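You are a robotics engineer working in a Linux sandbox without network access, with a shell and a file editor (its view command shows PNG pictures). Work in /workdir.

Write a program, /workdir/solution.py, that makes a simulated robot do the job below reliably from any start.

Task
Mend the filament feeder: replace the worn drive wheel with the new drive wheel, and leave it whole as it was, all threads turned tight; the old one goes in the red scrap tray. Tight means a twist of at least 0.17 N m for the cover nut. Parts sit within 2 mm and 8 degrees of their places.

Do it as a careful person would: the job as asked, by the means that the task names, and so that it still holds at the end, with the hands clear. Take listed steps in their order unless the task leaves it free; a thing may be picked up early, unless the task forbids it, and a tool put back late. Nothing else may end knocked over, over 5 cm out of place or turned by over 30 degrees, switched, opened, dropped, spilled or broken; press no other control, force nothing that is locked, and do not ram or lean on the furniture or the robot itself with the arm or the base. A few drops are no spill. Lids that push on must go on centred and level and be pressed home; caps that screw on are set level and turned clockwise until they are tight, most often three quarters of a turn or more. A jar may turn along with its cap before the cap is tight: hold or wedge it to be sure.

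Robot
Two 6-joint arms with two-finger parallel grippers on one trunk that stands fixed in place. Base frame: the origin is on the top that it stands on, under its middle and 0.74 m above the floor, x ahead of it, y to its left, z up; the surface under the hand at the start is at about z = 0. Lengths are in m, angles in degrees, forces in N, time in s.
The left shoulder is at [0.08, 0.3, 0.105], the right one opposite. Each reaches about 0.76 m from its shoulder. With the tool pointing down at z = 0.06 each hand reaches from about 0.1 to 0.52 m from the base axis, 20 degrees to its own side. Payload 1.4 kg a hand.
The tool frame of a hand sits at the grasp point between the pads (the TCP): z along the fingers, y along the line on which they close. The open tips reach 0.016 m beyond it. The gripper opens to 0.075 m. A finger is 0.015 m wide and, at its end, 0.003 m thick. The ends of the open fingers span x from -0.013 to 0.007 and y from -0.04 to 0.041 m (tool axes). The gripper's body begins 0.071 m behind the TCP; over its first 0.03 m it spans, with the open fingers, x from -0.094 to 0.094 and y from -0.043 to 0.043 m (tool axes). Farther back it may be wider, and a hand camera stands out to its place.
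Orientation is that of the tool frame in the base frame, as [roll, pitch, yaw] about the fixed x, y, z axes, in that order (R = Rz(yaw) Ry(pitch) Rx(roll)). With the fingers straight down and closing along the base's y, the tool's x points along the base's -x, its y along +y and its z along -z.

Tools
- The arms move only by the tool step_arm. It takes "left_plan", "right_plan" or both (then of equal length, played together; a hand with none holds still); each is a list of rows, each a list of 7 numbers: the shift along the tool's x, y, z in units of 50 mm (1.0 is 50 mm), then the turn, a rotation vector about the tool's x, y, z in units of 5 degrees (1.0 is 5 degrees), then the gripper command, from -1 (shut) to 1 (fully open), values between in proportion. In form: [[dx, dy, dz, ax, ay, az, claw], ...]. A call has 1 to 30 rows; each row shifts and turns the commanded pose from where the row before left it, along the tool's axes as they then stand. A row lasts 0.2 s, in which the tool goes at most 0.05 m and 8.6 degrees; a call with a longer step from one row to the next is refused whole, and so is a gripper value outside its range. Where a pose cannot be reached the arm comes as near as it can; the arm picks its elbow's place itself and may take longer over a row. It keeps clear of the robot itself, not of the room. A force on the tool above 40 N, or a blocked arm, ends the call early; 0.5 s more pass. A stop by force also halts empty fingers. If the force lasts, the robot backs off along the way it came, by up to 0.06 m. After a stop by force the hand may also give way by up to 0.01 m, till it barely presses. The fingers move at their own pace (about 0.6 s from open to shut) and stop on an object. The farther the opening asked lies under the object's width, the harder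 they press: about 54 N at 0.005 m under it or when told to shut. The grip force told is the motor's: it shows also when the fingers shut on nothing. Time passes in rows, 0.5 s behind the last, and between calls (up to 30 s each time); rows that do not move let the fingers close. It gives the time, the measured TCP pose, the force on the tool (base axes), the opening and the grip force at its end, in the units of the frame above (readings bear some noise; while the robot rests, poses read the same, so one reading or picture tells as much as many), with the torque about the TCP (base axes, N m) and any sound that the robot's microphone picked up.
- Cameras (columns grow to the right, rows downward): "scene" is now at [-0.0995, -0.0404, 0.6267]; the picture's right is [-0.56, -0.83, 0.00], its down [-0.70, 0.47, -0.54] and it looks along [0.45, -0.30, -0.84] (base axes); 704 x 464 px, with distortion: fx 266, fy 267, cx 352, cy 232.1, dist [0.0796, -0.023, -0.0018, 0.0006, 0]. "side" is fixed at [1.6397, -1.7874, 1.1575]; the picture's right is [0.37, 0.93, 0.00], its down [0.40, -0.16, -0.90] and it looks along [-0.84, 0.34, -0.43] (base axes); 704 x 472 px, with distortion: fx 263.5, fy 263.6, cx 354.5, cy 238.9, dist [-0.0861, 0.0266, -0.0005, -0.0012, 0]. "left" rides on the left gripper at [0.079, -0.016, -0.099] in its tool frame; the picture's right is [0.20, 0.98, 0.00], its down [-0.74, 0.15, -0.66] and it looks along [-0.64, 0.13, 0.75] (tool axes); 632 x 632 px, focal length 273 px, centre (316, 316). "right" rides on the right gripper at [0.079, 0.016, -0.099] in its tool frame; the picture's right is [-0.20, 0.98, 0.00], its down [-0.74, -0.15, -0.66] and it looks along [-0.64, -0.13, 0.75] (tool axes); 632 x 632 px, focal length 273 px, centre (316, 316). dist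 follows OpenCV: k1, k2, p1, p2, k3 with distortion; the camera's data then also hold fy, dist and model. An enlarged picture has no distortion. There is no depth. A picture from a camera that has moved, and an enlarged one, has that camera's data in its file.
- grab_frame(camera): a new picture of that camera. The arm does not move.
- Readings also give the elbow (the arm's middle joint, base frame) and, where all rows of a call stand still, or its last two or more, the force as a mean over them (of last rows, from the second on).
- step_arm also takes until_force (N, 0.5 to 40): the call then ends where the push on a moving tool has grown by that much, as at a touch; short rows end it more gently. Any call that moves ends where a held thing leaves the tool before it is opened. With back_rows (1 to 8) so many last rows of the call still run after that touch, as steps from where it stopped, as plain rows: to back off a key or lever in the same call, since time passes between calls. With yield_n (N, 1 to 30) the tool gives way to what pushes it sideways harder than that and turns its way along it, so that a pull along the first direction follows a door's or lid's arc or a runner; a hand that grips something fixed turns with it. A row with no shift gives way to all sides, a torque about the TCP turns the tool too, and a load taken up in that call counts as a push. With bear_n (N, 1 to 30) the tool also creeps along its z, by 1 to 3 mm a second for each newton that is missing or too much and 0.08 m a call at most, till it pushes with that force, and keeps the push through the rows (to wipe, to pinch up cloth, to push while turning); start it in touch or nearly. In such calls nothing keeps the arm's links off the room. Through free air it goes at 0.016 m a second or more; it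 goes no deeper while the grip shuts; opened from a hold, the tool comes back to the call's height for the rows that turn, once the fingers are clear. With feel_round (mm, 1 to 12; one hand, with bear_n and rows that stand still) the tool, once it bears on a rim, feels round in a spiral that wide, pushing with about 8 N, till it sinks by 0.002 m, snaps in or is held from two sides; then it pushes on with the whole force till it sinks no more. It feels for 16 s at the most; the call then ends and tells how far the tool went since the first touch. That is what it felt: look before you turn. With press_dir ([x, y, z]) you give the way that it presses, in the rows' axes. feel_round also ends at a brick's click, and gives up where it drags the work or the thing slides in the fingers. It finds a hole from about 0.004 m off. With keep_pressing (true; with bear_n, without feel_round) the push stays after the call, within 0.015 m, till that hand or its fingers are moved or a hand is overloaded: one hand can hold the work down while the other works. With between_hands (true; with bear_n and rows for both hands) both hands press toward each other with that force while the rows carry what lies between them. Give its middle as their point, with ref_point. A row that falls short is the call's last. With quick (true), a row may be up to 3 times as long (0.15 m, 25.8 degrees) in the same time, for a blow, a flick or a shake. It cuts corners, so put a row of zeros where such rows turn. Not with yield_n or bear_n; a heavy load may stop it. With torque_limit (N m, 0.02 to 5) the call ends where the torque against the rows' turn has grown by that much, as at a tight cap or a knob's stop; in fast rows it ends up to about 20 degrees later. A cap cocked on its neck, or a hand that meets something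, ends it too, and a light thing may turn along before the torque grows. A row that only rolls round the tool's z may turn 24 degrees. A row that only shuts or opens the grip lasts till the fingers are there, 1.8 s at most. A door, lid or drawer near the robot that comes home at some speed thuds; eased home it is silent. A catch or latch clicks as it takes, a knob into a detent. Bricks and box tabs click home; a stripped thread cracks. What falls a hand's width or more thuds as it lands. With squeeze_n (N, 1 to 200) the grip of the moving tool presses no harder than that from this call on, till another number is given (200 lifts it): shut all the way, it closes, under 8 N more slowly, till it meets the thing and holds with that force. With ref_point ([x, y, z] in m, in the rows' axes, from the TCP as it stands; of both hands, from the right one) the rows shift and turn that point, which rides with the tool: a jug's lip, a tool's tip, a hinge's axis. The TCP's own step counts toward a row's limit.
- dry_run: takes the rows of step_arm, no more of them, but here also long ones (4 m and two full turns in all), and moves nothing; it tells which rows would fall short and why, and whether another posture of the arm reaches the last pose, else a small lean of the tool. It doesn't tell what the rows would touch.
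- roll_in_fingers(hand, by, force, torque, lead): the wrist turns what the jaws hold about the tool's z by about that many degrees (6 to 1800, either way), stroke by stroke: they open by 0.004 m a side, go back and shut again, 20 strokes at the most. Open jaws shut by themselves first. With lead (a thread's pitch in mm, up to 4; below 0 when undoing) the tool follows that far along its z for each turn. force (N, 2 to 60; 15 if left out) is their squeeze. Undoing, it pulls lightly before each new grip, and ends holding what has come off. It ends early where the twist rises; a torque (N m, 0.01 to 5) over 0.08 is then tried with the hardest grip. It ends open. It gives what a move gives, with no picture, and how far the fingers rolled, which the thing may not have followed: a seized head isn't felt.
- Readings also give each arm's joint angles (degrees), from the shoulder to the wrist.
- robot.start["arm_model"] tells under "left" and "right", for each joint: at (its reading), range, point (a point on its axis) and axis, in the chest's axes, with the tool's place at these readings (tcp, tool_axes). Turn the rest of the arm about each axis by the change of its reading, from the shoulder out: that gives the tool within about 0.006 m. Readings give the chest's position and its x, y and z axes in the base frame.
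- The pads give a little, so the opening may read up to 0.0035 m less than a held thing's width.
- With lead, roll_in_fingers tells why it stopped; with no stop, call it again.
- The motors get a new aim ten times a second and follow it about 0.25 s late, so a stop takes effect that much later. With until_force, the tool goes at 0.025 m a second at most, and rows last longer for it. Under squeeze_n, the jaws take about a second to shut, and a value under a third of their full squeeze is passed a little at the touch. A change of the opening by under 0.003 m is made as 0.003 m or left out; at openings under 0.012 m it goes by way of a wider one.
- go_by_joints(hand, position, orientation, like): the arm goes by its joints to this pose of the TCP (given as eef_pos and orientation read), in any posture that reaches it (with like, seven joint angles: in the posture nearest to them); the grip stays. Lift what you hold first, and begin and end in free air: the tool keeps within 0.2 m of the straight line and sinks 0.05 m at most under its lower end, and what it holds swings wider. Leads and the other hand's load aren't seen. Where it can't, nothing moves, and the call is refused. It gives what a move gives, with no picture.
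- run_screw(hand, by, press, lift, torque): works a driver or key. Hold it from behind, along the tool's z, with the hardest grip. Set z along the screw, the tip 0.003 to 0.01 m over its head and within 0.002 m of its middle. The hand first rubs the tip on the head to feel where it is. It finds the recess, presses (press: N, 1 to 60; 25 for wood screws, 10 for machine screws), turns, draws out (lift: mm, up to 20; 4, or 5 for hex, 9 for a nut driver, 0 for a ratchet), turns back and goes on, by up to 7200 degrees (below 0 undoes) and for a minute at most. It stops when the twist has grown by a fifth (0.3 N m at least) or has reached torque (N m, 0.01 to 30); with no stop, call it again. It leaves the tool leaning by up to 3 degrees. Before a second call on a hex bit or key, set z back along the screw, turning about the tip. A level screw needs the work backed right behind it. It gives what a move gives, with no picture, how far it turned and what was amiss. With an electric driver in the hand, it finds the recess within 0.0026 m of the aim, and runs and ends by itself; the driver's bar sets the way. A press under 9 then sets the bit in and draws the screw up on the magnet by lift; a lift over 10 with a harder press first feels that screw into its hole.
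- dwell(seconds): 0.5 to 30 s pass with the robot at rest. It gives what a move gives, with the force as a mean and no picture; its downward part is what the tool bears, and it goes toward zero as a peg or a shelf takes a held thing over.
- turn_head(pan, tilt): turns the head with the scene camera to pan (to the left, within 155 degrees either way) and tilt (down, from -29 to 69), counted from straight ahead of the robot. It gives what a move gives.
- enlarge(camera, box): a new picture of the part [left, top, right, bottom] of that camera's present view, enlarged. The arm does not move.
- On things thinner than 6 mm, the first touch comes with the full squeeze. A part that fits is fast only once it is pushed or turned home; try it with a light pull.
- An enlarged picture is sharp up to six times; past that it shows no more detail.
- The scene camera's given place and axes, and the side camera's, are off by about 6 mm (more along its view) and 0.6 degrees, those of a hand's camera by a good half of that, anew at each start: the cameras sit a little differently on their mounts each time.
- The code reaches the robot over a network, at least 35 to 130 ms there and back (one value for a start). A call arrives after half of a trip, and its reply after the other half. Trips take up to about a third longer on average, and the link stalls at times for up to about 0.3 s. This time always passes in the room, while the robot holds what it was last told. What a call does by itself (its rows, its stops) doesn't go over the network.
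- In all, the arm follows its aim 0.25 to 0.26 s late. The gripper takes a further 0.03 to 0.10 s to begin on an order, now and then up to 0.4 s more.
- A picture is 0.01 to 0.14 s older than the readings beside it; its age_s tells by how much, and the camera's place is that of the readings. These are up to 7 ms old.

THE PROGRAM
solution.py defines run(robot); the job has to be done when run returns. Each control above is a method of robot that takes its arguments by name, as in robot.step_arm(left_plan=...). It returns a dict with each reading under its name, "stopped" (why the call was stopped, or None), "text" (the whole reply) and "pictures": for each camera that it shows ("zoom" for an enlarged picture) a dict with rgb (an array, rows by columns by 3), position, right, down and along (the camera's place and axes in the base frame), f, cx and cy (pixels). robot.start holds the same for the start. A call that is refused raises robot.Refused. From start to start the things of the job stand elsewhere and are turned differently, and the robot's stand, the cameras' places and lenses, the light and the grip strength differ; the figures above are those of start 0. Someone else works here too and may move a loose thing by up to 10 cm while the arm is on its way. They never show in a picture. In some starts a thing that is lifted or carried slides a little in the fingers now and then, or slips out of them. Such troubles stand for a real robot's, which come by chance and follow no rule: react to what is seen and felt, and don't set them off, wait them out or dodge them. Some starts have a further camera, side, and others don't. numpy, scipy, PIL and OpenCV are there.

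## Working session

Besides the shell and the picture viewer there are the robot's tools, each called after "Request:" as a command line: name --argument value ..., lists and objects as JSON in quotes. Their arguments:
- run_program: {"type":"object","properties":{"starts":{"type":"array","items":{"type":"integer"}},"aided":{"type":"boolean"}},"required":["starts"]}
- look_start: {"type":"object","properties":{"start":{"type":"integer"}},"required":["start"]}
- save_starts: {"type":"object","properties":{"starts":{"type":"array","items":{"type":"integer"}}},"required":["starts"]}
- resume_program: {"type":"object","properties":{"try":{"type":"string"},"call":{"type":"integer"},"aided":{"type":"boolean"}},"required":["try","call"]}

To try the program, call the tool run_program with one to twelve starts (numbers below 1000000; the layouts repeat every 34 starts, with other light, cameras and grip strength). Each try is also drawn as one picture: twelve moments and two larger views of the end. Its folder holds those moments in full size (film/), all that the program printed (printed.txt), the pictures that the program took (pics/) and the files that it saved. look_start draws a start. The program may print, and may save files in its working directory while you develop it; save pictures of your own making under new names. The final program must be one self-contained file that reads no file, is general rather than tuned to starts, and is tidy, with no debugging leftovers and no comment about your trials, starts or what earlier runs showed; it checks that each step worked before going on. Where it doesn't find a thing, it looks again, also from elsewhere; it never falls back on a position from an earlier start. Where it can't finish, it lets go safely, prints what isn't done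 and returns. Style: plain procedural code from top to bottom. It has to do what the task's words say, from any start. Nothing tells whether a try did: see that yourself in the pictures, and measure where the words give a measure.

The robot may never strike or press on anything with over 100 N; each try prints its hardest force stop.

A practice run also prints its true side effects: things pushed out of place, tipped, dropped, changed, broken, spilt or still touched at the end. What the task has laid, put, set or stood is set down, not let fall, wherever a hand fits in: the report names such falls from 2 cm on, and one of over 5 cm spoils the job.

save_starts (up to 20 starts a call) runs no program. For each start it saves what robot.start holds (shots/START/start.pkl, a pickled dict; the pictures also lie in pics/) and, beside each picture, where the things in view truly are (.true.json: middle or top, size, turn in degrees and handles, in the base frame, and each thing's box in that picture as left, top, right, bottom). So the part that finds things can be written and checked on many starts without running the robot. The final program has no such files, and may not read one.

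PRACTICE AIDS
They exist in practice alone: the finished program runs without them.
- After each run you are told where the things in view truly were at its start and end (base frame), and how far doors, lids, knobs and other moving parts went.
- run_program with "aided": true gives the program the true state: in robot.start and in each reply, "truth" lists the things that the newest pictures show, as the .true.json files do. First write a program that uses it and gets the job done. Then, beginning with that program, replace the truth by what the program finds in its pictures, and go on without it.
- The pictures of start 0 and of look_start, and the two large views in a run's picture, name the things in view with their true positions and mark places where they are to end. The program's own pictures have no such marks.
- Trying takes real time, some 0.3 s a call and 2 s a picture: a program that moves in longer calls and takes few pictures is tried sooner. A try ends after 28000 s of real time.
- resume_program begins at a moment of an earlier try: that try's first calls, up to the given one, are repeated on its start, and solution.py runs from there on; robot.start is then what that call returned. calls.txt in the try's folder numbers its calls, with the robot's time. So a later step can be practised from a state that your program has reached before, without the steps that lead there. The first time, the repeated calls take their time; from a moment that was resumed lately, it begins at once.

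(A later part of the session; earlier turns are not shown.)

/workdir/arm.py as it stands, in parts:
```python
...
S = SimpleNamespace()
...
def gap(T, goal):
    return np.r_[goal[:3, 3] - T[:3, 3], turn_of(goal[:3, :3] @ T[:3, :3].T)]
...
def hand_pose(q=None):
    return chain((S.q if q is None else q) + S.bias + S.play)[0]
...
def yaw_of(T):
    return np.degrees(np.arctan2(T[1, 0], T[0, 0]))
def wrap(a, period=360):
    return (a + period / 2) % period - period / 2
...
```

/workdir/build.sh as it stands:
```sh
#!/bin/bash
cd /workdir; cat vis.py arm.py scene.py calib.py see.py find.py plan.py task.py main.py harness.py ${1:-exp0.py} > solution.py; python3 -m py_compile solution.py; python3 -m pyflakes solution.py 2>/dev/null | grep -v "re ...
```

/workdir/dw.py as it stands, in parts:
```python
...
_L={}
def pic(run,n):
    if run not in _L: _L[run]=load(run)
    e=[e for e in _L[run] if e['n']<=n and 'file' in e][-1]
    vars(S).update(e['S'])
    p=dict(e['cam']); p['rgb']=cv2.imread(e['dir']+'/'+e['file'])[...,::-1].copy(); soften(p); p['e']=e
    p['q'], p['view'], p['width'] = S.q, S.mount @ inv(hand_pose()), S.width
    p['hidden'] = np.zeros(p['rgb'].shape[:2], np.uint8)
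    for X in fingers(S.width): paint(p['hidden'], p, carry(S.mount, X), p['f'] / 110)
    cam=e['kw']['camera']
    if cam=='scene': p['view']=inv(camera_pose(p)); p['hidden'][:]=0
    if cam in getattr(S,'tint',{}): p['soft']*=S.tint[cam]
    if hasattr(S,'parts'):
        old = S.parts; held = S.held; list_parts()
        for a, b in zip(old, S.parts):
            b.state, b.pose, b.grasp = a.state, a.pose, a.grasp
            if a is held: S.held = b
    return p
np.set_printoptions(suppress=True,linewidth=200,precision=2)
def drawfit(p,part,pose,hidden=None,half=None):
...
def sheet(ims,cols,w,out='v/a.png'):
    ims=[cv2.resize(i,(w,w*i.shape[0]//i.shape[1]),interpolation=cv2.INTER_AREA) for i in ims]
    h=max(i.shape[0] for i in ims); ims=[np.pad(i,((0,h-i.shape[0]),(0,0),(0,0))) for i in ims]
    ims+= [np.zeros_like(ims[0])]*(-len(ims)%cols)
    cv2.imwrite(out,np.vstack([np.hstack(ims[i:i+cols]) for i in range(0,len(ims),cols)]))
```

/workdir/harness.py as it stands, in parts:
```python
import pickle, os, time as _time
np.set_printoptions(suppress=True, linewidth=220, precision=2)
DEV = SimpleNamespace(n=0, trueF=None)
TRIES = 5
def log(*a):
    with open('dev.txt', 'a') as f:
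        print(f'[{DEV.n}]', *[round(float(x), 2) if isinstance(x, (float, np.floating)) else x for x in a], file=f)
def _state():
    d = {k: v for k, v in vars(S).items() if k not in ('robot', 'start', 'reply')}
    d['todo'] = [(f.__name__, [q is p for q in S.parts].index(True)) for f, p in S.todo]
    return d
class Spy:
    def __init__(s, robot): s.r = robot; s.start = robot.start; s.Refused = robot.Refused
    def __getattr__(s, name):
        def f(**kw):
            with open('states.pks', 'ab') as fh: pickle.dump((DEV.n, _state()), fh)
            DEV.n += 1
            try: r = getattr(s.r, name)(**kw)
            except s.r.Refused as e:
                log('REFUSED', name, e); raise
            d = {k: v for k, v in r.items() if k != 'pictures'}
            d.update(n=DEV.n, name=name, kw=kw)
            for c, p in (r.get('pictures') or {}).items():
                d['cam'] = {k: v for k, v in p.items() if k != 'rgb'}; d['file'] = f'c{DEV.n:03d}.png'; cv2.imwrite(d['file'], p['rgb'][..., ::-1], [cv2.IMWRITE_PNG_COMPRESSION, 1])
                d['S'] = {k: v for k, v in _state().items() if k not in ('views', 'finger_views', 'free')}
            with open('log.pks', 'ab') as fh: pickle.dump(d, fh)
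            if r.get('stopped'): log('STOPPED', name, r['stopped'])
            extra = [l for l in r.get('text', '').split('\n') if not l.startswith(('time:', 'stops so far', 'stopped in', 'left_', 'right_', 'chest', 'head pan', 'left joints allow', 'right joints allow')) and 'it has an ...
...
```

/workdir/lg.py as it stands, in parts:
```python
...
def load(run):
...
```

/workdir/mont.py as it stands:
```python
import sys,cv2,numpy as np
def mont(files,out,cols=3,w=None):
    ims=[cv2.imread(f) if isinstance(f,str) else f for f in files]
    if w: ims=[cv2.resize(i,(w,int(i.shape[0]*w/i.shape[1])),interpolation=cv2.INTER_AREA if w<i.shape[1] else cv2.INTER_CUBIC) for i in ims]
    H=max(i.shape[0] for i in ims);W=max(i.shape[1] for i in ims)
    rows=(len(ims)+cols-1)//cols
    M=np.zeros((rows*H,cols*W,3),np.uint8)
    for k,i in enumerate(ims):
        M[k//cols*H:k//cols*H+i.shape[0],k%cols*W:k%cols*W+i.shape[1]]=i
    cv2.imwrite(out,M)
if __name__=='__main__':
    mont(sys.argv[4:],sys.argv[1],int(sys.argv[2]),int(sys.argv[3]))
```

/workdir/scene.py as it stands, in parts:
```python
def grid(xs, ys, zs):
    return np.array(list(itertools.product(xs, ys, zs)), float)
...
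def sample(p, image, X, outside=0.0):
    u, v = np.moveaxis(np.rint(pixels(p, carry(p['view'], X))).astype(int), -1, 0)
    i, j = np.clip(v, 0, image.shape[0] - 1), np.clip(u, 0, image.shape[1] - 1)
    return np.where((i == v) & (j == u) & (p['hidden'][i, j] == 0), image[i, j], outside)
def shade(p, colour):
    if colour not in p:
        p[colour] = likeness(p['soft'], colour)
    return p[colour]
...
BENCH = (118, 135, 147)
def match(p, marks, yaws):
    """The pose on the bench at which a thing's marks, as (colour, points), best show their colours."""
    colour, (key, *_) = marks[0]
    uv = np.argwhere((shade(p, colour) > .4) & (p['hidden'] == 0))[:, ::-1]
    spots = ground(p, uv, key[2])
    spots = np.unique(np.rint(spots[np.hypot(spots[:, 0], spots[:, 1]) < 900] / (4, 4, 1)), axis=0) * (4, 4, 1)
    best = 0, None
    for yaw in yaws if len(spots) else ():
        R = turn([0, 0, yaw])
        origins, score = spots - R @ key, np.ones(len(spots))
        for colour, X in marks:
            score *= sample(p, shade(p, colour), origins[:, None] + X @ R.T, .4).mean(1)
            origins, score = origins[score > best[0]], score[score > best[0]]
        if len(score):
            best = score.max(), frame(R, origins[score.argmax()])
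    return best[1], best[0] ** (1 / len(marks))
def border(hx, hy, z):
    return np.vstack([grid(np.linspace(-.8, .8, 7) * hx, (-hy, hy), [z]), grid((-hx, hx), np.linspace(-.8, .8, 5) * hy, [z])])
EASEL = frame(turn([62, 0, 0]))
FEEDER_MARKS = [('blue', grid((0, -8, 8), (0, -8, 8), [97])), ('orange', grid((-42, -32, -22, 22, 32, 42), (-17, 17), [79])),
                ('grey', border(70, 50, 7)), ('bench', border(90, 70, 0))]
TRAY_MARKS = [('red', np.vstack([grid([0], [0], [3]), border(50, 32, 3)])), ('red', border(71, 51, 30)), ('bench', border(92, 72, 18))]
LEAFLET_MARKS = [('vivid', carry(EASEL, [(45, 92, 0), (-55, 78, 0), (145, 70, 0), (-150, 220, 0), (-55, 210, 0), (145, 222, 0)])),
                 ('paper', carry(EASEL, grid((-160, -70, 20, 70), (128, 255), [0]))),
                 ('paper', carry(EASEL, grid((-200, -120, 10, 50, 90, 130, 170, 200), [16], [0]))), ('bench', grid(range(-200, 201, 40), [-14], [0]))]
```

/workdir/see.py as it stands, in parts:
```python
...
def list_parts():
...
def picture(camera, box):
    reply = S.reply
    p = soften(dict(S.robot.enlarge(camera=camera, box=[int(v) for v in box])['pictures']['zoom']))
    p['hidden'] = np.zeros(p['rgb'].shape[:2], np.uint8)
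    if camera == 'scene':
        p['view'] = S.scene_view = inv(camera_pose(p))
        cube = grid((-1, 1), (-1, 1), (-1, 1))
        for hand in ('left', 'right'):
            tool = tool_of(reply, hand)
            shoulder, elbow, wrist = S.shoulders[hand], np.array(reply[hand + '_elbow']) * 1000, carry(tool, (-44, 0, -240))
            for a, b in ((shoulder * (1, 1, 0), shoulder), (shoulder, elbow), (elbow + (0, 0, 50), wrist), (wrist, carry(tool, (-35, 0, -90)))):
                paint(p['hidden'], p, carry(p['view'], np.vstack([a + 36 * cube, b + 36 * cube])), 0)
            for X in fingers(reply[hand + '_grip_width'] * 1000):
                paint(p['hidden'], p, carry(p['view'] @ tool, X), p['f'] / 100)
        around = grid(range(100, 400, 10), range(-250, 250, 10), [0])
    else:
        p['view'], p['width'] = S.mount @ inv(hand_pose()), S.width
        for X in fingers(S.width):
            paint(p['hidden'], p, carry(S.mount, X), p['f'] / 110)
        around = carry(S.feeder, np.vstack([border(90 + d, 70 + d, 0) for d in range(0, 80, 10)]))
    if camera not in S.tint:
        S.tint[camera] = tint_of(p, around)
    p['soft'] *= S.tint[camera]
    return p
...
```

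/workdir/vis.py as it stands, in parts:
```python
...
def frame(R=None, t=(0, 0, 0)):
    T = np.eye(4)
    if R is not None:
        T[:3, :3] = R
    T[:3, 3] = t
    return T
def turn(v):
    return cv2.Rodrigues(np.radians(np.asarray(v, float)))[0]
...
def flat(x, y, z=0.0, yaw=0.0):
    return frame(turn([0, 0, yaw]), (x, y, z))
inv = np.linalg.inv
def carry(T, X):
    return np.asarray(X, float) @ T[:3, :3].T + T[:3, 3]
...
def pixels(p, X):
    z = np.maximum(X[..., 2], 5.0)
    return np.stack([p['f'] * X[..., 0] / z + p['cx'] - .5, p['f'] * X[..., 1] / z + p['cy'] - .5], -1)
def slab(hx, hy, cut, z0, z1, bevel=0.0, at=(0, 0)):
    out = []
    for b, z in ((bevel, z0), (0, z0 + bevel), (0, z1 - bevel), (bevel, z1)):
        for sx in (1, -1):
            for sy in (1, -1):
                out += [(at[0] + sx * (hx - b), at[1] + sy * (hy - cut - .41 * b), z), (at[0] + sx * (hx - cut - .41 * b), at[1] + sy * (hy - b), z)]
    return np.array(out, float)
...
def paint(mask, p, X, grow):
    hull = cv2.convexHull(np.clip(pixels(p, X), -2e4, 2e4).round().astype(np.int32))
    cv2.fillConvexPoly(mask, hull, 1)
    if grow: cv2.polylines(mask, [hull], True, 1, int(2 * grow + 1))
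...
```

```bash
cd /workdir && awk -F'[][]' '$2>=281' runs/028_start39/dev.txt | sed 's/lead \[[^]]*\]//; s/  */ /g; s/\[ /[/g' | grep -v "see " | cut -c1-200; head -20 runs/028_start39/dev.txt | cut -c1-200;  python3 lg.py 28.39 282 297 | cut -c1-260
```

```text
[281] FOUND cover BELIEF [245.42 -175.86 6.11] tilt 0
[281] CHECKPOINT next
[283] feeder 0.94 224 [0.42 0.77 0.16 0.18 -0.07 0.43] play [0.12 0.05 -0.04 0.15 0.08 0.19]
[293] feeder 0.98 232 [-0.27 -0.45 -2.17 -0.36 -0.17 -0.21] play [0.18 -0.18 -0.06 0.49 0.23 0.03]
[295] STOPPED step_arm stopped in row 2 (right hand): the force on the tool passed its limit at 41 N (the readings are from after the stop); the commanded pose is now the measured one
[295] TROUBLE the hand met something BELIEF [0. 0. 64.5] tilt 0
[295] CHECKPOINT trouble
[297] feeder 0.98 267 [0.97 2.19 2.75 0.01 0.1 0.23] play [0.09 0.13 -0.13 -0.1 0.1 0.07]
[301] feeder 0.95 256 [1.67 -0.87 0.4 -0.26 0.08 0.42] play [-0.23 0.17 -0.1 -0.18 0.1 0.14]
[310] closed bearing tip [2.59 -4.05 69.57] lean [-21.39 26.1 ] yaw 129.6 w 26.4 F [-0.4 -3.3 0. ] M [0.03 -0.01 -0.03] j6 -54
[311] draw tip [2.18 -4.16 71.9 ] lean [-19.63 24.68] yaw 130.1 w 26.4 F [2.9 -6.2 -12.7] M [0.05 -0.04 -0.03] j6 -56
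[312] draw tip [2.37 -4.32 72.4 ] lean [-19.58 24.49] yaw 130.0 w 26.4 F [2.7 -8.9 -14.8] M [0.04 -0.07 0.02] j6 -56
[313] draw tip [2.45 -4.59 80.1 ] lean [-19.64 23.32] yaw 129.5 w 26.4 F [1.9 -6.7 -16.3] M [0.02 -0.01 0. ] j6 -56
[314] draw tip [2.46 -4.52 82.75] lean [-19.78 22.96] yaw 129.4 w 26.4 F [2.3 -6.9 -15.9] M [0.06 -0.06 -0.03] j6 -56
[315] draw tip [2.48 -4.67 90.29] lean [-20.07 21.93] yaw 129.4 w 26.4 F [3.2 -6.4 -16. ] M [0.07 -0.01 -0.04] j6 -57
[316] draw tip [2.64 -4.58 96.19] lean [-20.27 21.19] yaw 129.3 w 26.4 F [3.4 -7.5 -16.6] M [0.1 -0.04 -0.02] j6 -57
[317] draw tip [2.54 -4.64 96.62] lean [-20.35 21.12] yaw 129.7 w 26.4 F [2. -8.1 -16.6] M [0.07 -0.03 -0.03] j6 -57
[318] draw tip [3.63 -9.52 147.89] lean [-26.3 16.52] yaw 129.6 w 26.4 F [-0.3 -0.1 -0.3] M [0.04 0.01 -0.03] j6 -58
[319] spot bearing 52.42 [144. 108. 0.]
[322] down tip [147.48 105.22 13.18] lean [-33.88 6.35] yaw 170.0 w 26.4 F [-0.8 0. 12.2] M [1.12 0.92 0.03] j6 -53 [-1.81 -1.19 -6.23 0.8 0.6 -0.24]
[325] TROUBLE the bearing is not where it was laid BELIEF [142.85 106.08 7.93] tilt 1
[325] CHECKPOINT trouble
[328] likely bearing [(0.87, [139.0, 107.0, 3.0], 0), (0.75, [141.0, 113.0, 17.0], 90), (0.71, [65.0, -123.0, 3.0], 0), (0.69, [70.0, -70.0, 17.0], 90), (0.55, [146.0, 125.0, 17.0], 90)]
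[331] likely bearing [(0.75, [140.0, 110.0, 3.0], 0), (0.65, [137.0, 111.0, 17.0], 90), (0.38, [141.0, 119.0, 17.0], 90), (0.38, [132.0, 96.0, 17.0], 90), (0.35, [148.0, 101.0, 17.0], 90)]
[332] FOUND bearing BELIEF [138.14 107.89 4.89] tilt 0
[332] CHECKPOINT next
[335] feeder 0.93 253 [-0.96 1.34 -0.4 -0.27 0.26 -0.31] play [0.03 0.1 -0.1 -0.12 0.05 0. ]
[338] feeder 0.94 262 [0.43 0.02 -0.34 -0.27 0.2 0.08] play [-0.01 0.08 -0.13 -0.03 0.05 -0.03]
[347] STOPPED step_arm stopped in row 1 (right hand): the force on the tool passed its limit at 40 N (the readings are from after the stop); the commanded pose is now the measured one
[347] TROUBLE the hand met something BELIEF [0. 0. 51.] tilt 0
[347] CHECKPOINT trouble
[349] feeder 0.96 256 [0.11 0.65 0.06 -0.21 0.08 -0.05] play [0.05 0.08 -0.1 -0.09 0.08 -0.04]
[353] feeder 0.95 254 [1.74 -1.12 -0.26 -0.27 0.14 0.35] play [-0.27 0.09 -0.11 -0.02 0.12 -0.05]
[362] closed worn wheel tip [4.2 -4.4 62.04] lean [-21. 26.18] yaw 130.3 w 28.7 F [1.8 -1.4 8.2] M [-0.05 0.09 0.01] j6 -54
[363] draw tip [4.99 -3.8 101.6 ] lean [-19.77 19.72] yaw 128.0 w 28.7 F [1.4 -1.7 -2.7] M [0. -0.04 0.02] j6 -56
[364] draw tip [5.12 -4.23 104.28] lean [-19.74 18.72] yaw 127.8 w 28.7 F [1.6 -1.8 -2.8] M [0. -0.05 -0.01] j6 -57
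[365] draw tip [5.88 -4.36 109.22] lean [-20.19 17.87] yaw 127.8 w 28.7 F [1.8 -2.5 -2.4] M [0.04 -0.04 -0.01] j6 -57
[366] draw tip [11.87 -5.79 115.28] lean [-19.88 16.9 ] yaw 128.5 w 28.7 F [-0.5 -0.3 -2.2] M [-0.01 -0.03 -0.01] j6 -57
[2] feeder match 0.87
[6] hand match 0.84 [-8.  8.  0.  0.  0.  6.]
[8] feeder 0.93 252 [ 5.67  3.98  0.1   0.71 -2.56 -0.63] play [ 0.01 -0.    0.01 -0.02  0.02  0.01]
[10] [ 0.43 -0.15 -0.19 -1.82  1.4  -0.06 -3.26 -0.11 -0.33 -0.11  0.    0.03 -3.58 -1.89  0.1  -0.22] 1
[12] feeder 0.97 300 [-0.16 -2.03  0.14  0.2  -0.07  0.15] play [-0.02 -0.03  0.03  0.03 -0.01  0.03]
[14] [ 0.5  -0.35  0.08 -1.94  1.34  1.12 -3.28 -0.33 -0.1  -0.16  0.   -0.01 -2.08 -2.99  0.09 -1.34] 2
[16] feeder 0.98 319 [-0.72  0.98 -0.02 -0.01  0.2  -0.37] play [ 0.11  0.01 -0.02  0.02 -0.02 -0.12]
[18] [ 0.53 -0.31  0.02 -1.86  1.27  1.15 -3.2  -0.49 -0.04 -0.23 -0.01 -0.04 -1.84 -2.95  0.1  -1.5 ] 3
[20] feeder 0.98 302 [ 0.45 -0.53 -0.04  0.05 -0.08  0.48] play [-0.04 -0.02  0.01 -0.02 -0.06  0.07]
[22] [ 0.52 -0.3   0.   -1.86  1.24  1.2  -3.24 -0.46 -0.1  -0.22  0.01 -0.04 -1.82 -3.04  0.1  -1.52] 4
[22] tray 0.99 [244. -84.   0.] 132.0 leaflet 0.67 [ 203.84 -297.77   -0.23] -130.0
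[24] tray 0.97 [244. -80.   0.] 129.0
[26] likely new wheel []
[28] likely new wheel []
[30] likely new wheel []
[32] likely new wheel []
[34] likely new wheel [(0.81, [-84.0, -78.0, 2.0], 0), (0.69, [9.0, -7.0, 17.0], 90), (0.68, [-92.0, -76.0, 17.0], 90), (0.6, [12.0, -2.0, 2.0], 0), (0.57, [27.0, -3.0, 17.0], 90)]
[35] see new wheel 0.98 137 [-0.76 -2.76 -2.23  0.22  0.03 -0.  ]
[35] see new wheel 0.75 115 [-1.31 -2.55 -2.26  0.2  -0.02  0.27]
[37] likely new wheel [(0.79, [-81.0, -76.0, 2.0], 0), (0.73, [-83.0, -75.0, 17.0], 90), (0.66, [-9.0, -11.0, 17.0], 90), (0.61, [12.0, -7.0, 17.0], 90), (0.49, [2.0, -10.0, 2.0], 0)]
282 step_arm {} rows 17 d [145.95  14.65  86.54] r [-3.96 36.01 10.59] g 41 | t 636.0 p [ 363.5 -190.5   95.2] q [ 41.4  26.7  92.1  79.9 120.6 -63. ] w 41.2 F [-1.7, 3.3, 6.9] M [0.23, 0.25, -0.08] 
283 enlarge {'camera': 'right', 'box': [146, 50, 486, 390]}
284 step_arm {} rows 2 d [-1.25 -8.5   2.  ] r [1.05 0.08 0.51] g 41 | t 637.2 p [ 365.9 -190.2   94.8] q [ 41.4  26.8  92.1  79.4 121.1 -63. ] w 41.2 F [-3.5, 3.1, 6.6] M [0.17, 0.26, -0.07] 
285 step_arm {} rows 2 d [-3.5  -2.16  4.6 ] r [-0.33 -0.66  0.22] g 41 | t 638.1 p [ 366.  -190.1   94.5] q [ 41.3  27.2  91.7  79.8 121.1 -63. ] w 41.2 F [-4.0, 3.7, 9.1] M [0.22, 0.32, -0.11] 
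286 step_arm {} rows 2 d [ 3.37 -0.57  0.13] r [ 1.43 -0.05  0.64] g 41 | t 639.1 p [ 366.6 -190.2   94.5] q [ 41.3  27.1  91.8  79.6 121.3 -63. ] w 41.2 F [-4.5, 6.5, 11.0] M [0.22, 0.44, -0.15] 
287 step_arm {} rows 2 d [-3.1  -1.21  4.19] r [ 0.25 -0.8   0.21] g 41 | t 640.0 p [ 366.9 -190.2   94.1] q [ 41.3  26.5  92.6  78.6 121.3 -63.6] w 41.2 F [-3.6, 7.9, 14.5] M [0.25, 0.52, -0.19] 
288 step_arm {} rows 2 d [-4.41 -4.34  4.93] r [-0.35  0.01  1.18] g 41 | t 641.0 p [ 366.8 -190.1   94.1] q [ 41.3  26.7  92.4  78.8 121.3 -63.5] w 41.5 F [-7.7, 5.5, 14.7] M [0.34, 0.53, -0.14] 
289 step_arm {} rows 2 d [-1.62 -2.08  3.63] r [-0.15  0.02  0.33] g 41 | t 641.9 p [ 367.  -190.    93.7] q [ 41.3  27.5  91.6  79.7 121.3 -63.4] w 41.5 F [-8.1, 6.3, 16.1] M [0.32, 0.61, -0.13] 
290 step_arm {} rows 2 d [1.5  1.26 1.31] r [ 0.73 -0.45  0.97] g 41 | t 642.9 p [ 367.  -190.2   93.8] q [ 41.3  27.1  92.   79.2 121.3 -63.4] w 41.5 F [-6.4, 9.2, 19.2] M [0.35, 0.69, -0.16] 
291 step_arm {} rows 2 d [-3.6  -4.8   4.09] r [-0.1   0.01  0.61] g 41 | t 643.9 p [ 367.1 -190.1   93.6] q [ 41.3  27.2  91.9  79.3 121.3 -63.3] w 41.5 F [-8.1, 6.8, 19.1] M [0.33, 0.67, -0.13] 
292 step_arm {} rows 6 d [-9.24  0.72 13.27] r [-0.13  0.13 -0.92] g 41 | t 645.6 p [ 367.3 -189.8   92.9] q [ 41.5  27.5  92.   79.3 121.7 -63.3] w 41.5 F [-10.2, 11.5, 26.4] M [0.5, 0.94, -0.25] 
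293 enlarge {'camera': 'right', 'box': [146, 50, 486, 390]}
294 step_arm {} rows 2 d [-9.34 -1.02 14.66] r [-0.12 -0.89  1.42] g 41 | t 646.7 p [ 366.2 -190.5   89.5] q [ 41.7  28.1  92.4  79.3 122.2 -63.2] w 41.8 F [-11.0, 14.2, 33.5] M [0.62, 1.12, -0.32] 
295 step_arm {} rows 2 d [-3.85 -4.46  5.37] r [ 1.98 -2.29  1.11] g 41 | t 647.6 p [ 366.5 -190.3   95.4] q [ 41.9  26.5  93.1  78.6 122.7 -63.5] w 40.9 F [-1.0, -0.4, 2.4] M [0.11, 0.09, -0.01] stopped in row 2 (right hand): the force on the tool passed its 
296 step_arm {} rows 10 d [-6.25 -1.69 14.1 ] r [-8.08 -1.46  9.79] g 41 | t 650.8 p [ 369.8 -190.5   82.5] q [ 39.1  35.2  83.1  85.9 118.4 -53.9] w 40.9 F [-0.2, -0.9, 0.5] M [-0.04, 0.0, 0.04] 
297 enlarge {'camera': 'right', 'box': [146, 50, 486, 390]}
```

View /workdir/runs/028_start39/film.png

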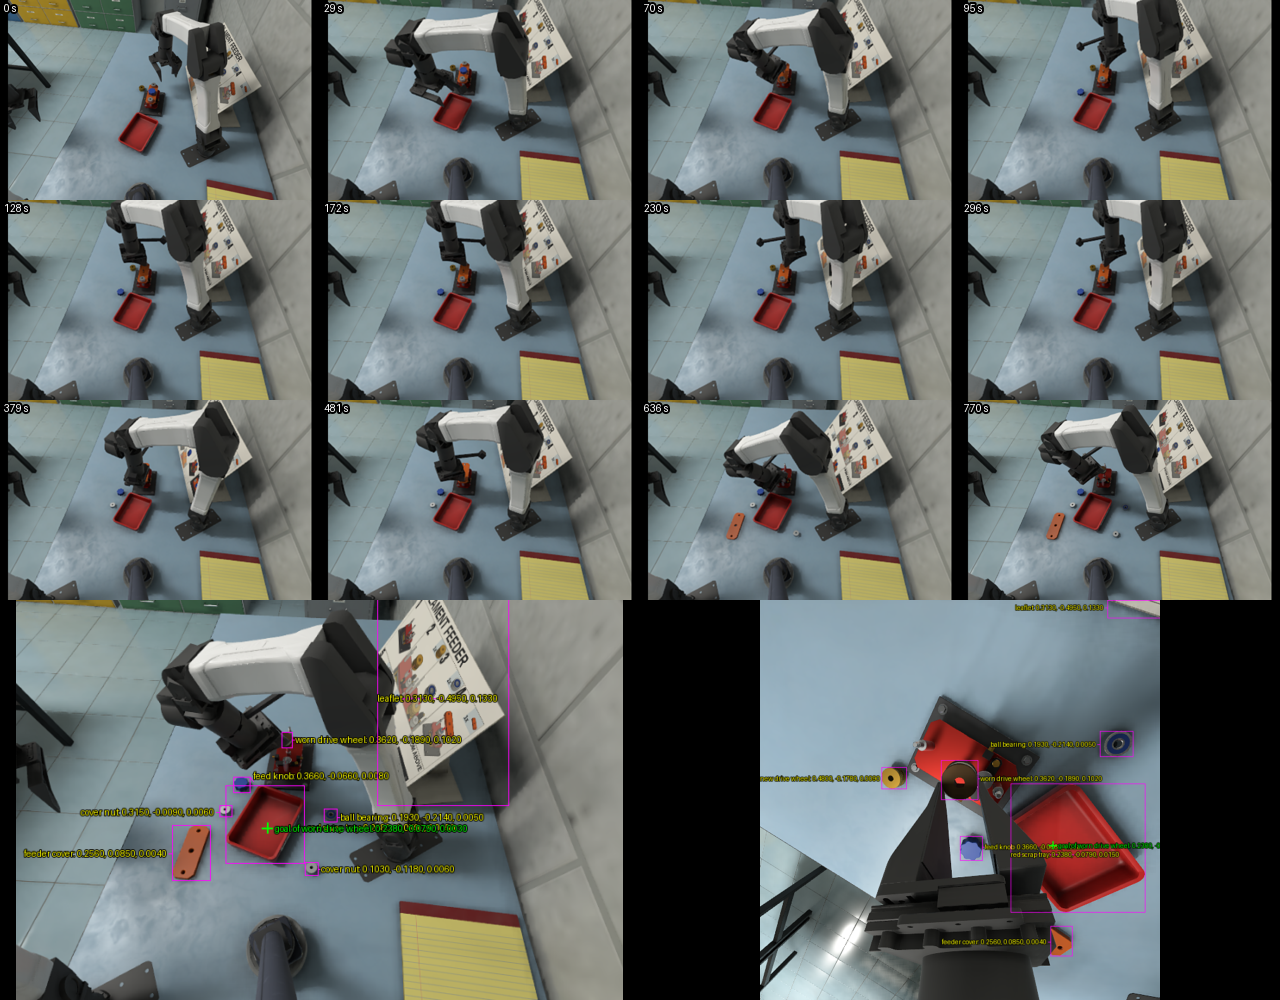

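```bash
cd /workdir && python3 - <<'E'
s=open('dw.py').read()
a=s.index("def pic("); b=s.index("np.set_printoptions")
s=s[:a]+'''import pickle
def pic(run,n):
    if run not in _L: _L[run]=load(run)
    e=[e for e in _L[run] if e['n']<=n and 'file' in e][-1]
    import copy; vars(S).update(copy.deepcopy(e['S'])); S.heard=''
    S.start=pickle.load(open(e['dir']+'/start.pkl','rb'))
    S.reply=([S.start]+[r for r in _L[run] if r['n']<e['n'] and r['name']=='step_arm'])[-1]
    z=dict(e['cam']); z['rgb']=cv2.imread(e['dir']+'/'+e['file'])[...,::-1].copy()
    S.robot=SimpleNamespace(enlarge=lambda **k: dict(pictures=dict(zoom=z)))
    p=picture(e['kw']['camera'],e['kw']['box']); p['e']=e; p['q']=getattr(S,'q',None)
    old = S.parts; held = S.held; list_parts()
    for a, b in zip(old, S.parts):
        b.state, b.pose, b.grasp, b.rise = a.state, a.pose, a.grasp, getattr(a,'rise',0)
        if a is held: S.held = b
    return p
def truths(start):
    import json
    tr=json.load(open(f'shots/{start%34}/pics/000_scene.true.json'))
    tr=tr if isinstance(tr,list) else tr['things']
    return {t['name']:flat(t['centre'][0]*1e3,t['centre'][1]*1e3,0,t['yaw']) for t in tr if 'centre' in t}
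def survey(run):
    ns=[e['n'] for e in load(run) if 'file' in e and 3<=e['n']<=22 and e['n']!=6 and (e['kw']['camera']=='scene' or e['kw']['box'][2]==632)]
    ps=[pic(run,n) for n in ns]
    for p in ps:
        if p['e']['kw']['camera']!='scene': p['view']=S.mount@inv(hand_pose(p['q']))
    return ps
'''+s[b:]
open('dw.py','w').write(s)
E
cat > t10.py <<'E'
exec(open('dw.py').read())
ps=survey('28.39')
T=truths(39)['leaflet']@flat(0,-88)
ims=[]
for p in ps:
    im=p['rgb'][...,::-1].copy(); im[p['hidden']>0]//=2
    for (c,X),col in zip(LEAFLET_MARKS,((0,0,255),(0,255,0),(0,255,0),(255,0,0))):
        for u in pixels(p,carry(p['view']@T,X)): cv2.circle(im,tuple(int(v) for v in np.clip(u,-999,9999)),4,col,-1)
    ims.append(im)
sheet([ims[k] for k in (0,2,4,1,3,5)],3,420)
print([p['e']['n'] for p in ps])
E
python3 t10.py
```

```text
[4, 9, 10, 13, 14, 17, 18, 21, 22]
```

View /workdir/v/a.png

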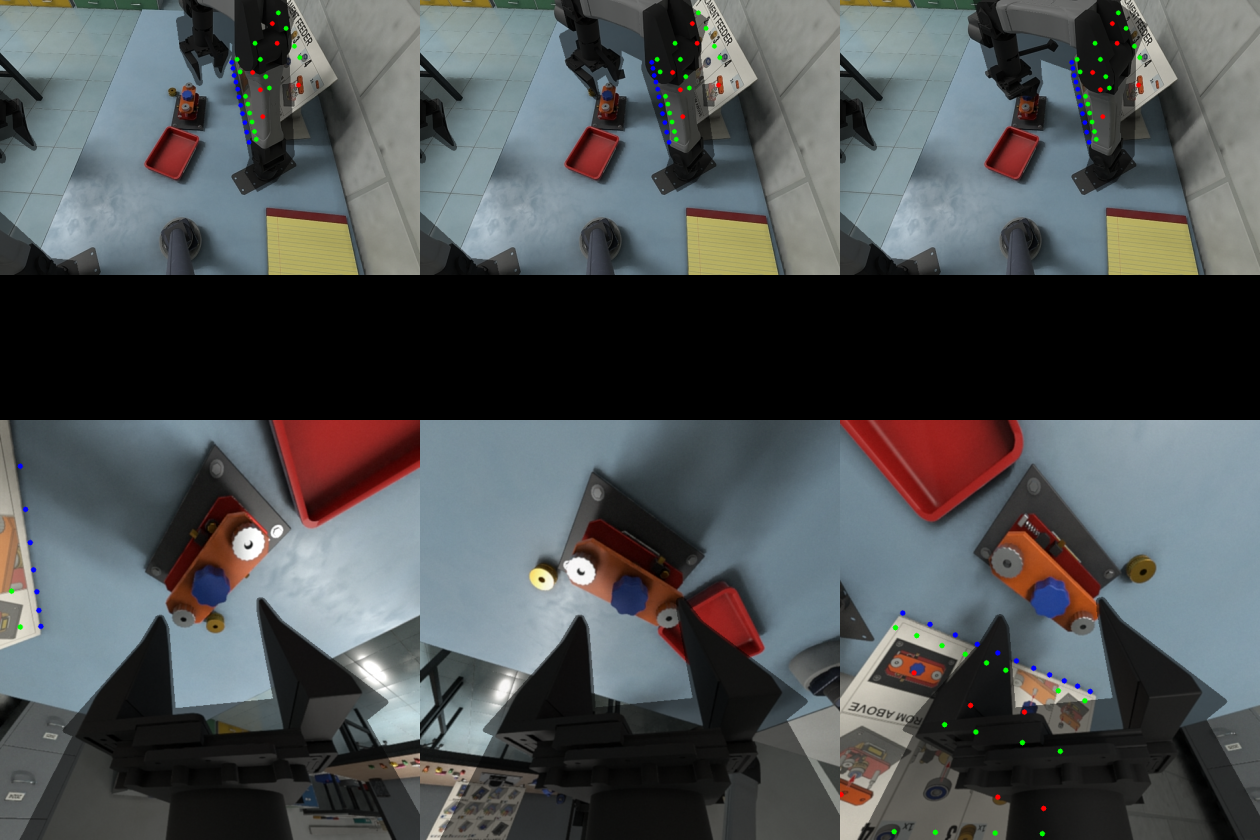

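```bash
cd /workdir && python3 - <<'E'
s=open('scene.py').read()
a=s.index("def match("); b=s.index("def border(")
s=s[:a]+'''def match(pictures, marks, period):
    """The pose on the bench at which a thing's marks, as (colour, points), best show their colours, and how well they do."""
    plan = np.moveaxis(np.mgrid[-200:1000:4, -900:900:4, 0:1], 0, -1)[:, :, 0]
    maps = {}
    for colour, z in {(colour, z) for colour, X in marks for z in X[:, 2]}:
        seen = [sample(p, shade(p, colour), plan + (0, 0, z), np.nan) for p in pictures]
        maps[colour, z] = np.float32((np.nansum(seen, 0) + .02) / (np.isfinite(seen).sum(0) + .05))
    best = None, 0
    for yaw in range(0, period, 3):
        R = turn([0, 0, yaw])
        score = np.prod([sum(np.roll(maps[colour, x[2]], np.rint(R[:2] @ x / -4).astype(int), (0, 1)) for x in X) / len(X) for colour, X in marks], 0)
        score = cv2.blur(score, (3, 3)) ** (1 / len(marks))
        if score.max() > best[1]:
            best = frame(R, plan.reshape(-1, 3)[score.argmax()]), score.max()
    return best
'''+s[b:]
open('scene.py','w').write(s)
E
cat > t10.py <<'E'
exec(open('dw.py').read())
import time,sys
for run in sys.argv[1:]:
    ps=survey(run); tr=truths(int(run.split('.')[1])); t=time.time()
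    def err(m,T,per): return f'{m[1]:.2f} {gap(T,m[0])[:2].round()} {wrap(yaw_of(m[0])-yaw_of(T),per):.0f}' if T is not None else f'{m[1]:.2f} ?'
    f=match(ps[:1],FEEDER_MARKS,180); f2=match(ps[1:2],FEEDER_MARKS,180)
    for p in ps:
        for X in (slab(75,55,0,0,7),slab(58,31,0,0,95)): paint(p['hidden'],p,carry(p['view']@S.feeder,X),2)
    L=tr.get('leaflet')
    print(run,'feeder',err(f,tr.get('feeder cover'),180),'|',err(f2,tr.get('feeder cover'),180),'tray',err(match(ps,TRAY_MARKS,180),tr.get('red scrap tray'),180),'leaflet',err(match(ps,LEAFLET_MARKS,360),None if L is None else L@flat(0,-88),360),round(time.time()-t),flush=True)
E
python3 t10.py 25.0 25.1 25.2 25.4 25.8 25.25 28.39 28.40 28.41
```

```text
25.0 feeder 0.77 [10.  0.] -2 | 0.75 [10. -4.] -5 tray 0.80 [10. -2.] 4 leaflet 0.83 [-11.  10.] 1 2
25.1 feeder 0.79 [ -1. -11.] -3 | 0.79 [ -1. -11.] -6 tray 0.83 [ -3. -17.] -4 leaflet 0.83 [-5. -6.] -2 1
25.2 feeder 0.79 [-7. -6.] 1 | 0.80 [-7. -2.] 1 tray 0.77 [-11.  -5.] 0 leaflet 0.63 [133. 487.] 40 1
25.4 feeder 0.75 [11. -9.] -1 | 0.75 [11. -9.] -1 tray 0.87 [ 14. -14.] 1 leaflet 0.88 [ -9. -10.] 2 1
25.8 feeder 0.74 [ 0. -6.] -3 | 0.75 [ 0. -6.] 3 tray 0.86 [  4. -12.] 6 leaflet 0.89 [ -6. -10.] -2 1
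25.25 feeder 0.73 [8. 2.] -2 | 0.73 [8. 2.] -2 tray 0.84 [-12. -10.] -2 leaflet 0.76 [-9.  1.] -2 1
28.39 feeder 0.77 [12. -9.] -1 | 0.76 [ 8. -1.] 2 tray 0.96 [ 6. -1.] 0 leaflet 0.69 [1. 2.] -1 1
28.40 feeder 0.80 [-1. -5.] 0 | 0.76 [ 7. -1.] 3 tray 0.83 [2. 0.] -1 leaflet 0.92 [-1. -9.] 1 1
28.41 feeder 0.74 [-12.  -1.] 3 | 0.77 [-8. 11.] 3 tray 0.97 [-7. -1.] 1 leaflet 0.87 [-25.   2.] 1 1
```

```bash
cd /workdir && cat > t11.py <<'E'
exec(open('dw.py').read())
ims=[]
for run,k in (('28.40',0),('25.8',0),('25.1',0)):
    ps=survey(run); T=match(ps[k:k+1],LEAFLET_MARKS,360)[0]; p=ps[k]
    G=np.moveaxis(np.mgrid[320:-20:-1,-240:240,0:1],0,-1)[:,:,0][...,[1,0,2]]
    uv=pixels(p,carry(p['view']@T@EASEL,G)).astype(np.float32)
    im=cv2.remap(p['rgb'][...,::-1].copy(),uv,None,cv2.INTER_LINEAR)
    for x in range(-200,201,50): cv2.line(im,(x+240,330),(x+240,340),(0,0,255))
    for y in range(0,301,50): cv2.line(im,(0,320-y),(10,320-y),(0,0,255))
    ims.append(im)
ps=survey('25.2'); T=truths(2)['leaflet']@flat(0,-88); F=match(ps,LEAFLET_MARKS,360)[0]
for k in (0,1,3):
    p=ps[k]; im=p['rgb'][...,::-1].copy(); im[p['hidden']>0]//=2
    for W,r in ((T,4),(F,2)):
      for (c,X),col in zip(LEAFLET_MARKS,((0,0,255),(0,255,0),(0,255,0),(255,0,0))):
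        for u in pixels(p,carry(p['view']@W,X)): cv2.circle(im,tuple(int(v) for v in np.clip(u,-999,9999)),r,col,-1)
    ims.append(im)
for W in (T,F):
  for c,X in LEAFLET_MARKS: print(c,np.nanmean([sample(p,shade(p,c),carry(W,X),np.nan) for p in ps],0))
sheet(ims,3,480)
E
python3 t11.py 2>&1 | grep -v -i warn
```

```text
  for c,X in LEAFLET_MARKS: print(c,np.nanmean([sample(p,shade(p,c),carry(W,X),np.nan) for p in ps],0))
vivid [0.44 0.44 0.6  0.   0.2  0.  ]
paper [0.   0.   0.79 0.   0.5  0.2  0.67 0.  ]
paper [0.43 0.75 0.56 0.62 0.8  0.81 0.8  0.5 ]
bench [1.   0.99 0.99 0.5  0.44 0.4  0.77 1.   0.8  0.69 0.63]
vivid [0.78 1.   0.    nan  nan  nan]
paper [nan nan  1. nan  1.  1.  0.  1.]
paper [0.   0.48 1.   1.   1.   1.   1.    nan]
bench [0.67 0.8  1.   1.   0.8  0.8  0.8  0.8  0.8  0.8   nan]
```

View /workdir/v/a.png

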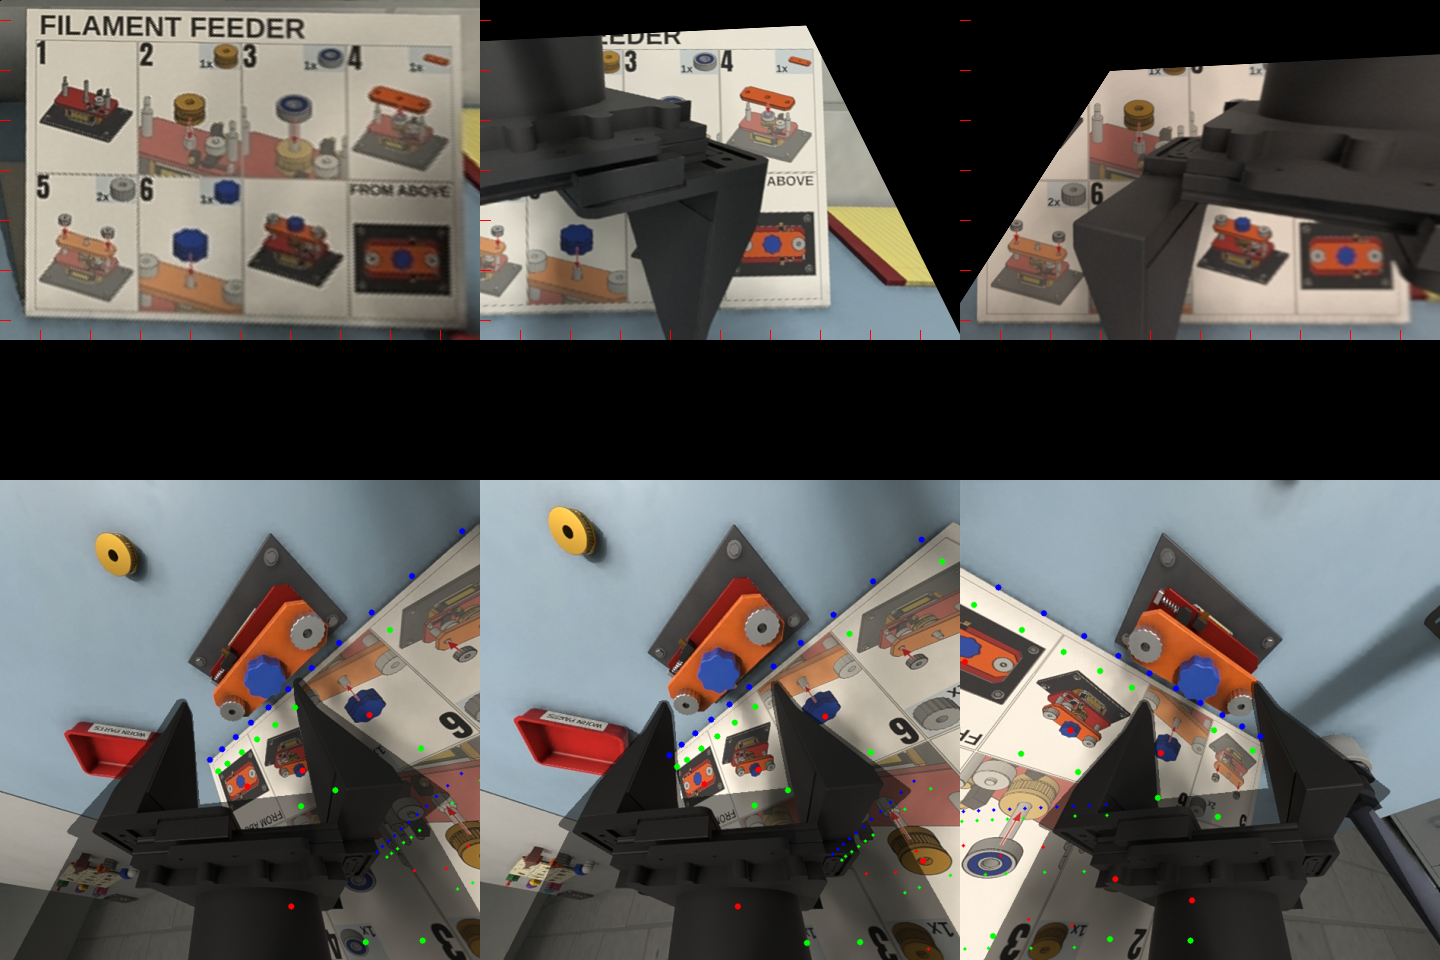

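```bash
cd /workdir && python3 - <<'E'
s=open('scene.py').read()
a=s.index("LEAFLET_MARKS =")
s=s[:a]+'''LEAFLET_MARKS = [(colour, carry(EASEL, [(x, y, 0) for y, xs in rows.items() for x in xs])) for colour, rows in (
    ('vivid', {64: (138, 160, 180), 76: (-53,), 92: (42,), 130: (-12,), 210: (-150, -53), 222: (155,)}),
    ('paper', {90: (-115, -85, -18, 92), 125: (-165, -60, 25, 75), 250: (-160, -70, 30)}),
    ('paper', {16: (-200, -120, 15, 50, 85, 125, 165, 200)}))] + [('bench', grid(range(-200, 201, 40), (-14, -40), [0]))]
'''
open('scene.py','w').write(s)
s=open('see.py').read()
s=s.replace("""        around = carry(S.feeder, np.vstack([border""","""        paint(p['hidden'], p, grid((-55, 55), (45, 150), [100]), 0)
        around = carry(S.feeder, np.vstack([border""")
open('see.py','w').write(s)
s=open('dw.py').read()
s=s.replace("and e['n']!=6 and","and e['n']!=(6 if int(run[:2])>25 else 5) and")
open('dw.py','w').write(s)
E
python3 lg.py 25.2 0 24 | cut -c1-80 | grep -v step_arm; python3 t10.py 25.0 25.1 25.2 25.4 25.8 25.25 28.39 28.40 28.41
```

```text
1 turn_head {'pan': -12.0, 'tilt': 46.4}  | t 1.1 p [ 397.9 -294.4  121.4] q [ 0
2 enlarge {'camera': 'scene', 'box': [0, 0, 704, 464]}
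4 enlarge {'camera': 'right', 'box': [0, 0, 632, 632]}
6 enlarge {'camera': 'right', 'box': [86, 0, 546, 460]}
7 enlarge {'camera': 'right', 'box': [0, 0, 632, 632]}
8 enlarge {'camera': 'scene', 'box': [0, 0, 704, 464]}
10 enlarge {'camera': 'right', 'box': [146, 50, 486, 390]}
11 enlarge {'camera': 'right', 'box': [0, 0, 632, 632]}
12 enlarge {'camera': 'scene', 'box': [0, 0, 704, 464]}
14 enlarge {'camera': 'right', 'box': [146, 50, 486, 390]}
15 enlarge {'camera': 'right', 'box': [0, 0, 632, 632]}
16 enlarge {'camera': 'scene', 'box': [0, 0, 704, 464]}
18 enlarge {'camera': 'right', 'box': [146, 50, 486, 390]}
19 enlarge {'camera': 'right', 'box': [0, 0, 632, 632]}
20 enlarge {'camera': 'scene', 'box': [0, 0, 704, 464]}
22 enlarge {'camera': 'right', 'box': [146, 50, 486, 390]}
25.0 feeder 0.77 [10.  0.] -2 | 0.75 [10. -4.] -5 tray 0.80 [10. -2.] 4 leaflet 0.85 [-11.  10.] -2 2
25.1 feeder 0.79 [ -1. -11.] -3 | 0.79 [ -1. -11.] -6 tray 0.83 [ -3. -17.] -4 leaflet 0.86 [-5. -2.] -2 1
25.2 feeder 0.79 [-7. -6.] 1 | 0.80 [-7. -2.] 1 tray 0.77 [-11.  -5.] 0 leaflet 0.57 [133. 491.] 40 1
25.4 feeder 0.75 [11. -9.] -1 | 0.75 [11. -9.] -1 tray 0.87 [ 14. -14.] 1 leaflet 0.89 [-13. -14.] -1 1
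25.8 feeder 0.74 [ 0. -6.] -3 | 0.75 [ 0. -6.] 3 tray 0.86 [  4. -12.] 6 leaflet 0.90 [-10.  -2.] -2 1
25.25 feeder 0.73 [8. 2.] -2 | 0.73 [8. 2.] -2 tray 0.84 [-12. -10.] -2 leaflet 0.75 [-5.  9.] -2 1
28.39 feeder 0.77 [12. -9.] -1 | 0.76 [ 8. -1.] 2 tray 0.96 [ 6. -1.] 0 leaflet 0.67 [21.  2.] -4 2
28.40 feeder 0.80 [-1. -5.] 0 | 0.76 [ 7. -1.] 3 tray 0.83 [2. 0.] -1 leaflet 0.90 [-5. -5.] -2 1
28.41 feeder 0.74 [-12.  -1.] 3 | 0.77 [-8. 11.] 3 tray 0.97 [-7. -1.] 1 leaflet 0.88 [-17.  10.] -2 1
```

```bash
cd /workdir && sed -i 's/>25 else 5)/>25 else 4)/' dw.py && cat > t11.py <<'E'
exec(open('dw.py').read())
ims=[]
for run in ('25.2','28.39'):
  ps=survey(run); T=truths(int(run[3:]))['leaflet']@flat(0,-88); F=match(ps,LEAFLET_MARKS,360)[0]
  for k in (1,2,4) if run=='25.2' else (2,5,7):
    p=ps[k]; im=p['rgb'][...,::-1].copy(); im[p['hidden']>0]//=2
    for W,r in ((T,4),(F,2)):
      for (c,X),col in zip(LEAFLET_MARKS,((0,0,255),(0,255,0),(0,255,0),(255,0,0))):
        for u in pixels(p,carry(p['view']@W,X)): cv2.circle(im,tuple(int(v) for v in np.clip(u,-999,9999)),r,col,-1)
    ims.append(im)
  for c,X in LEAFLET_MARKS: print(c,np.nanmean([sample(p,shade(p,c),carry(T,X),np.nan) for p in ps],1))
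sheet(ims,3,420)
E
python3 t11.py 2>/dev/null
```

```text
vivid [0.61 0.   1.   0.   0.45 0.   0.61 0.  ]
paper [1.   0.1  1.   0.2  1.   0.16 1.   0.11]
paper [1.   0.09 1.   0.19 0.6  0.07 1.   0.14]
bench [0.74 0.74 0.71 0.75 0.59 0.77 0.67 0.75]
vivid [1.    nan 1.    nan 1.   0.67 1.    nan 1.  ]
paper [ 1. nan  1. nan nan nan nan nan  1.]
paper [nan  1. nan nan nan  1.  1. nan nan]
bench [ 1.  1.  1. nan  1.  1.  1. nan  1.]
```

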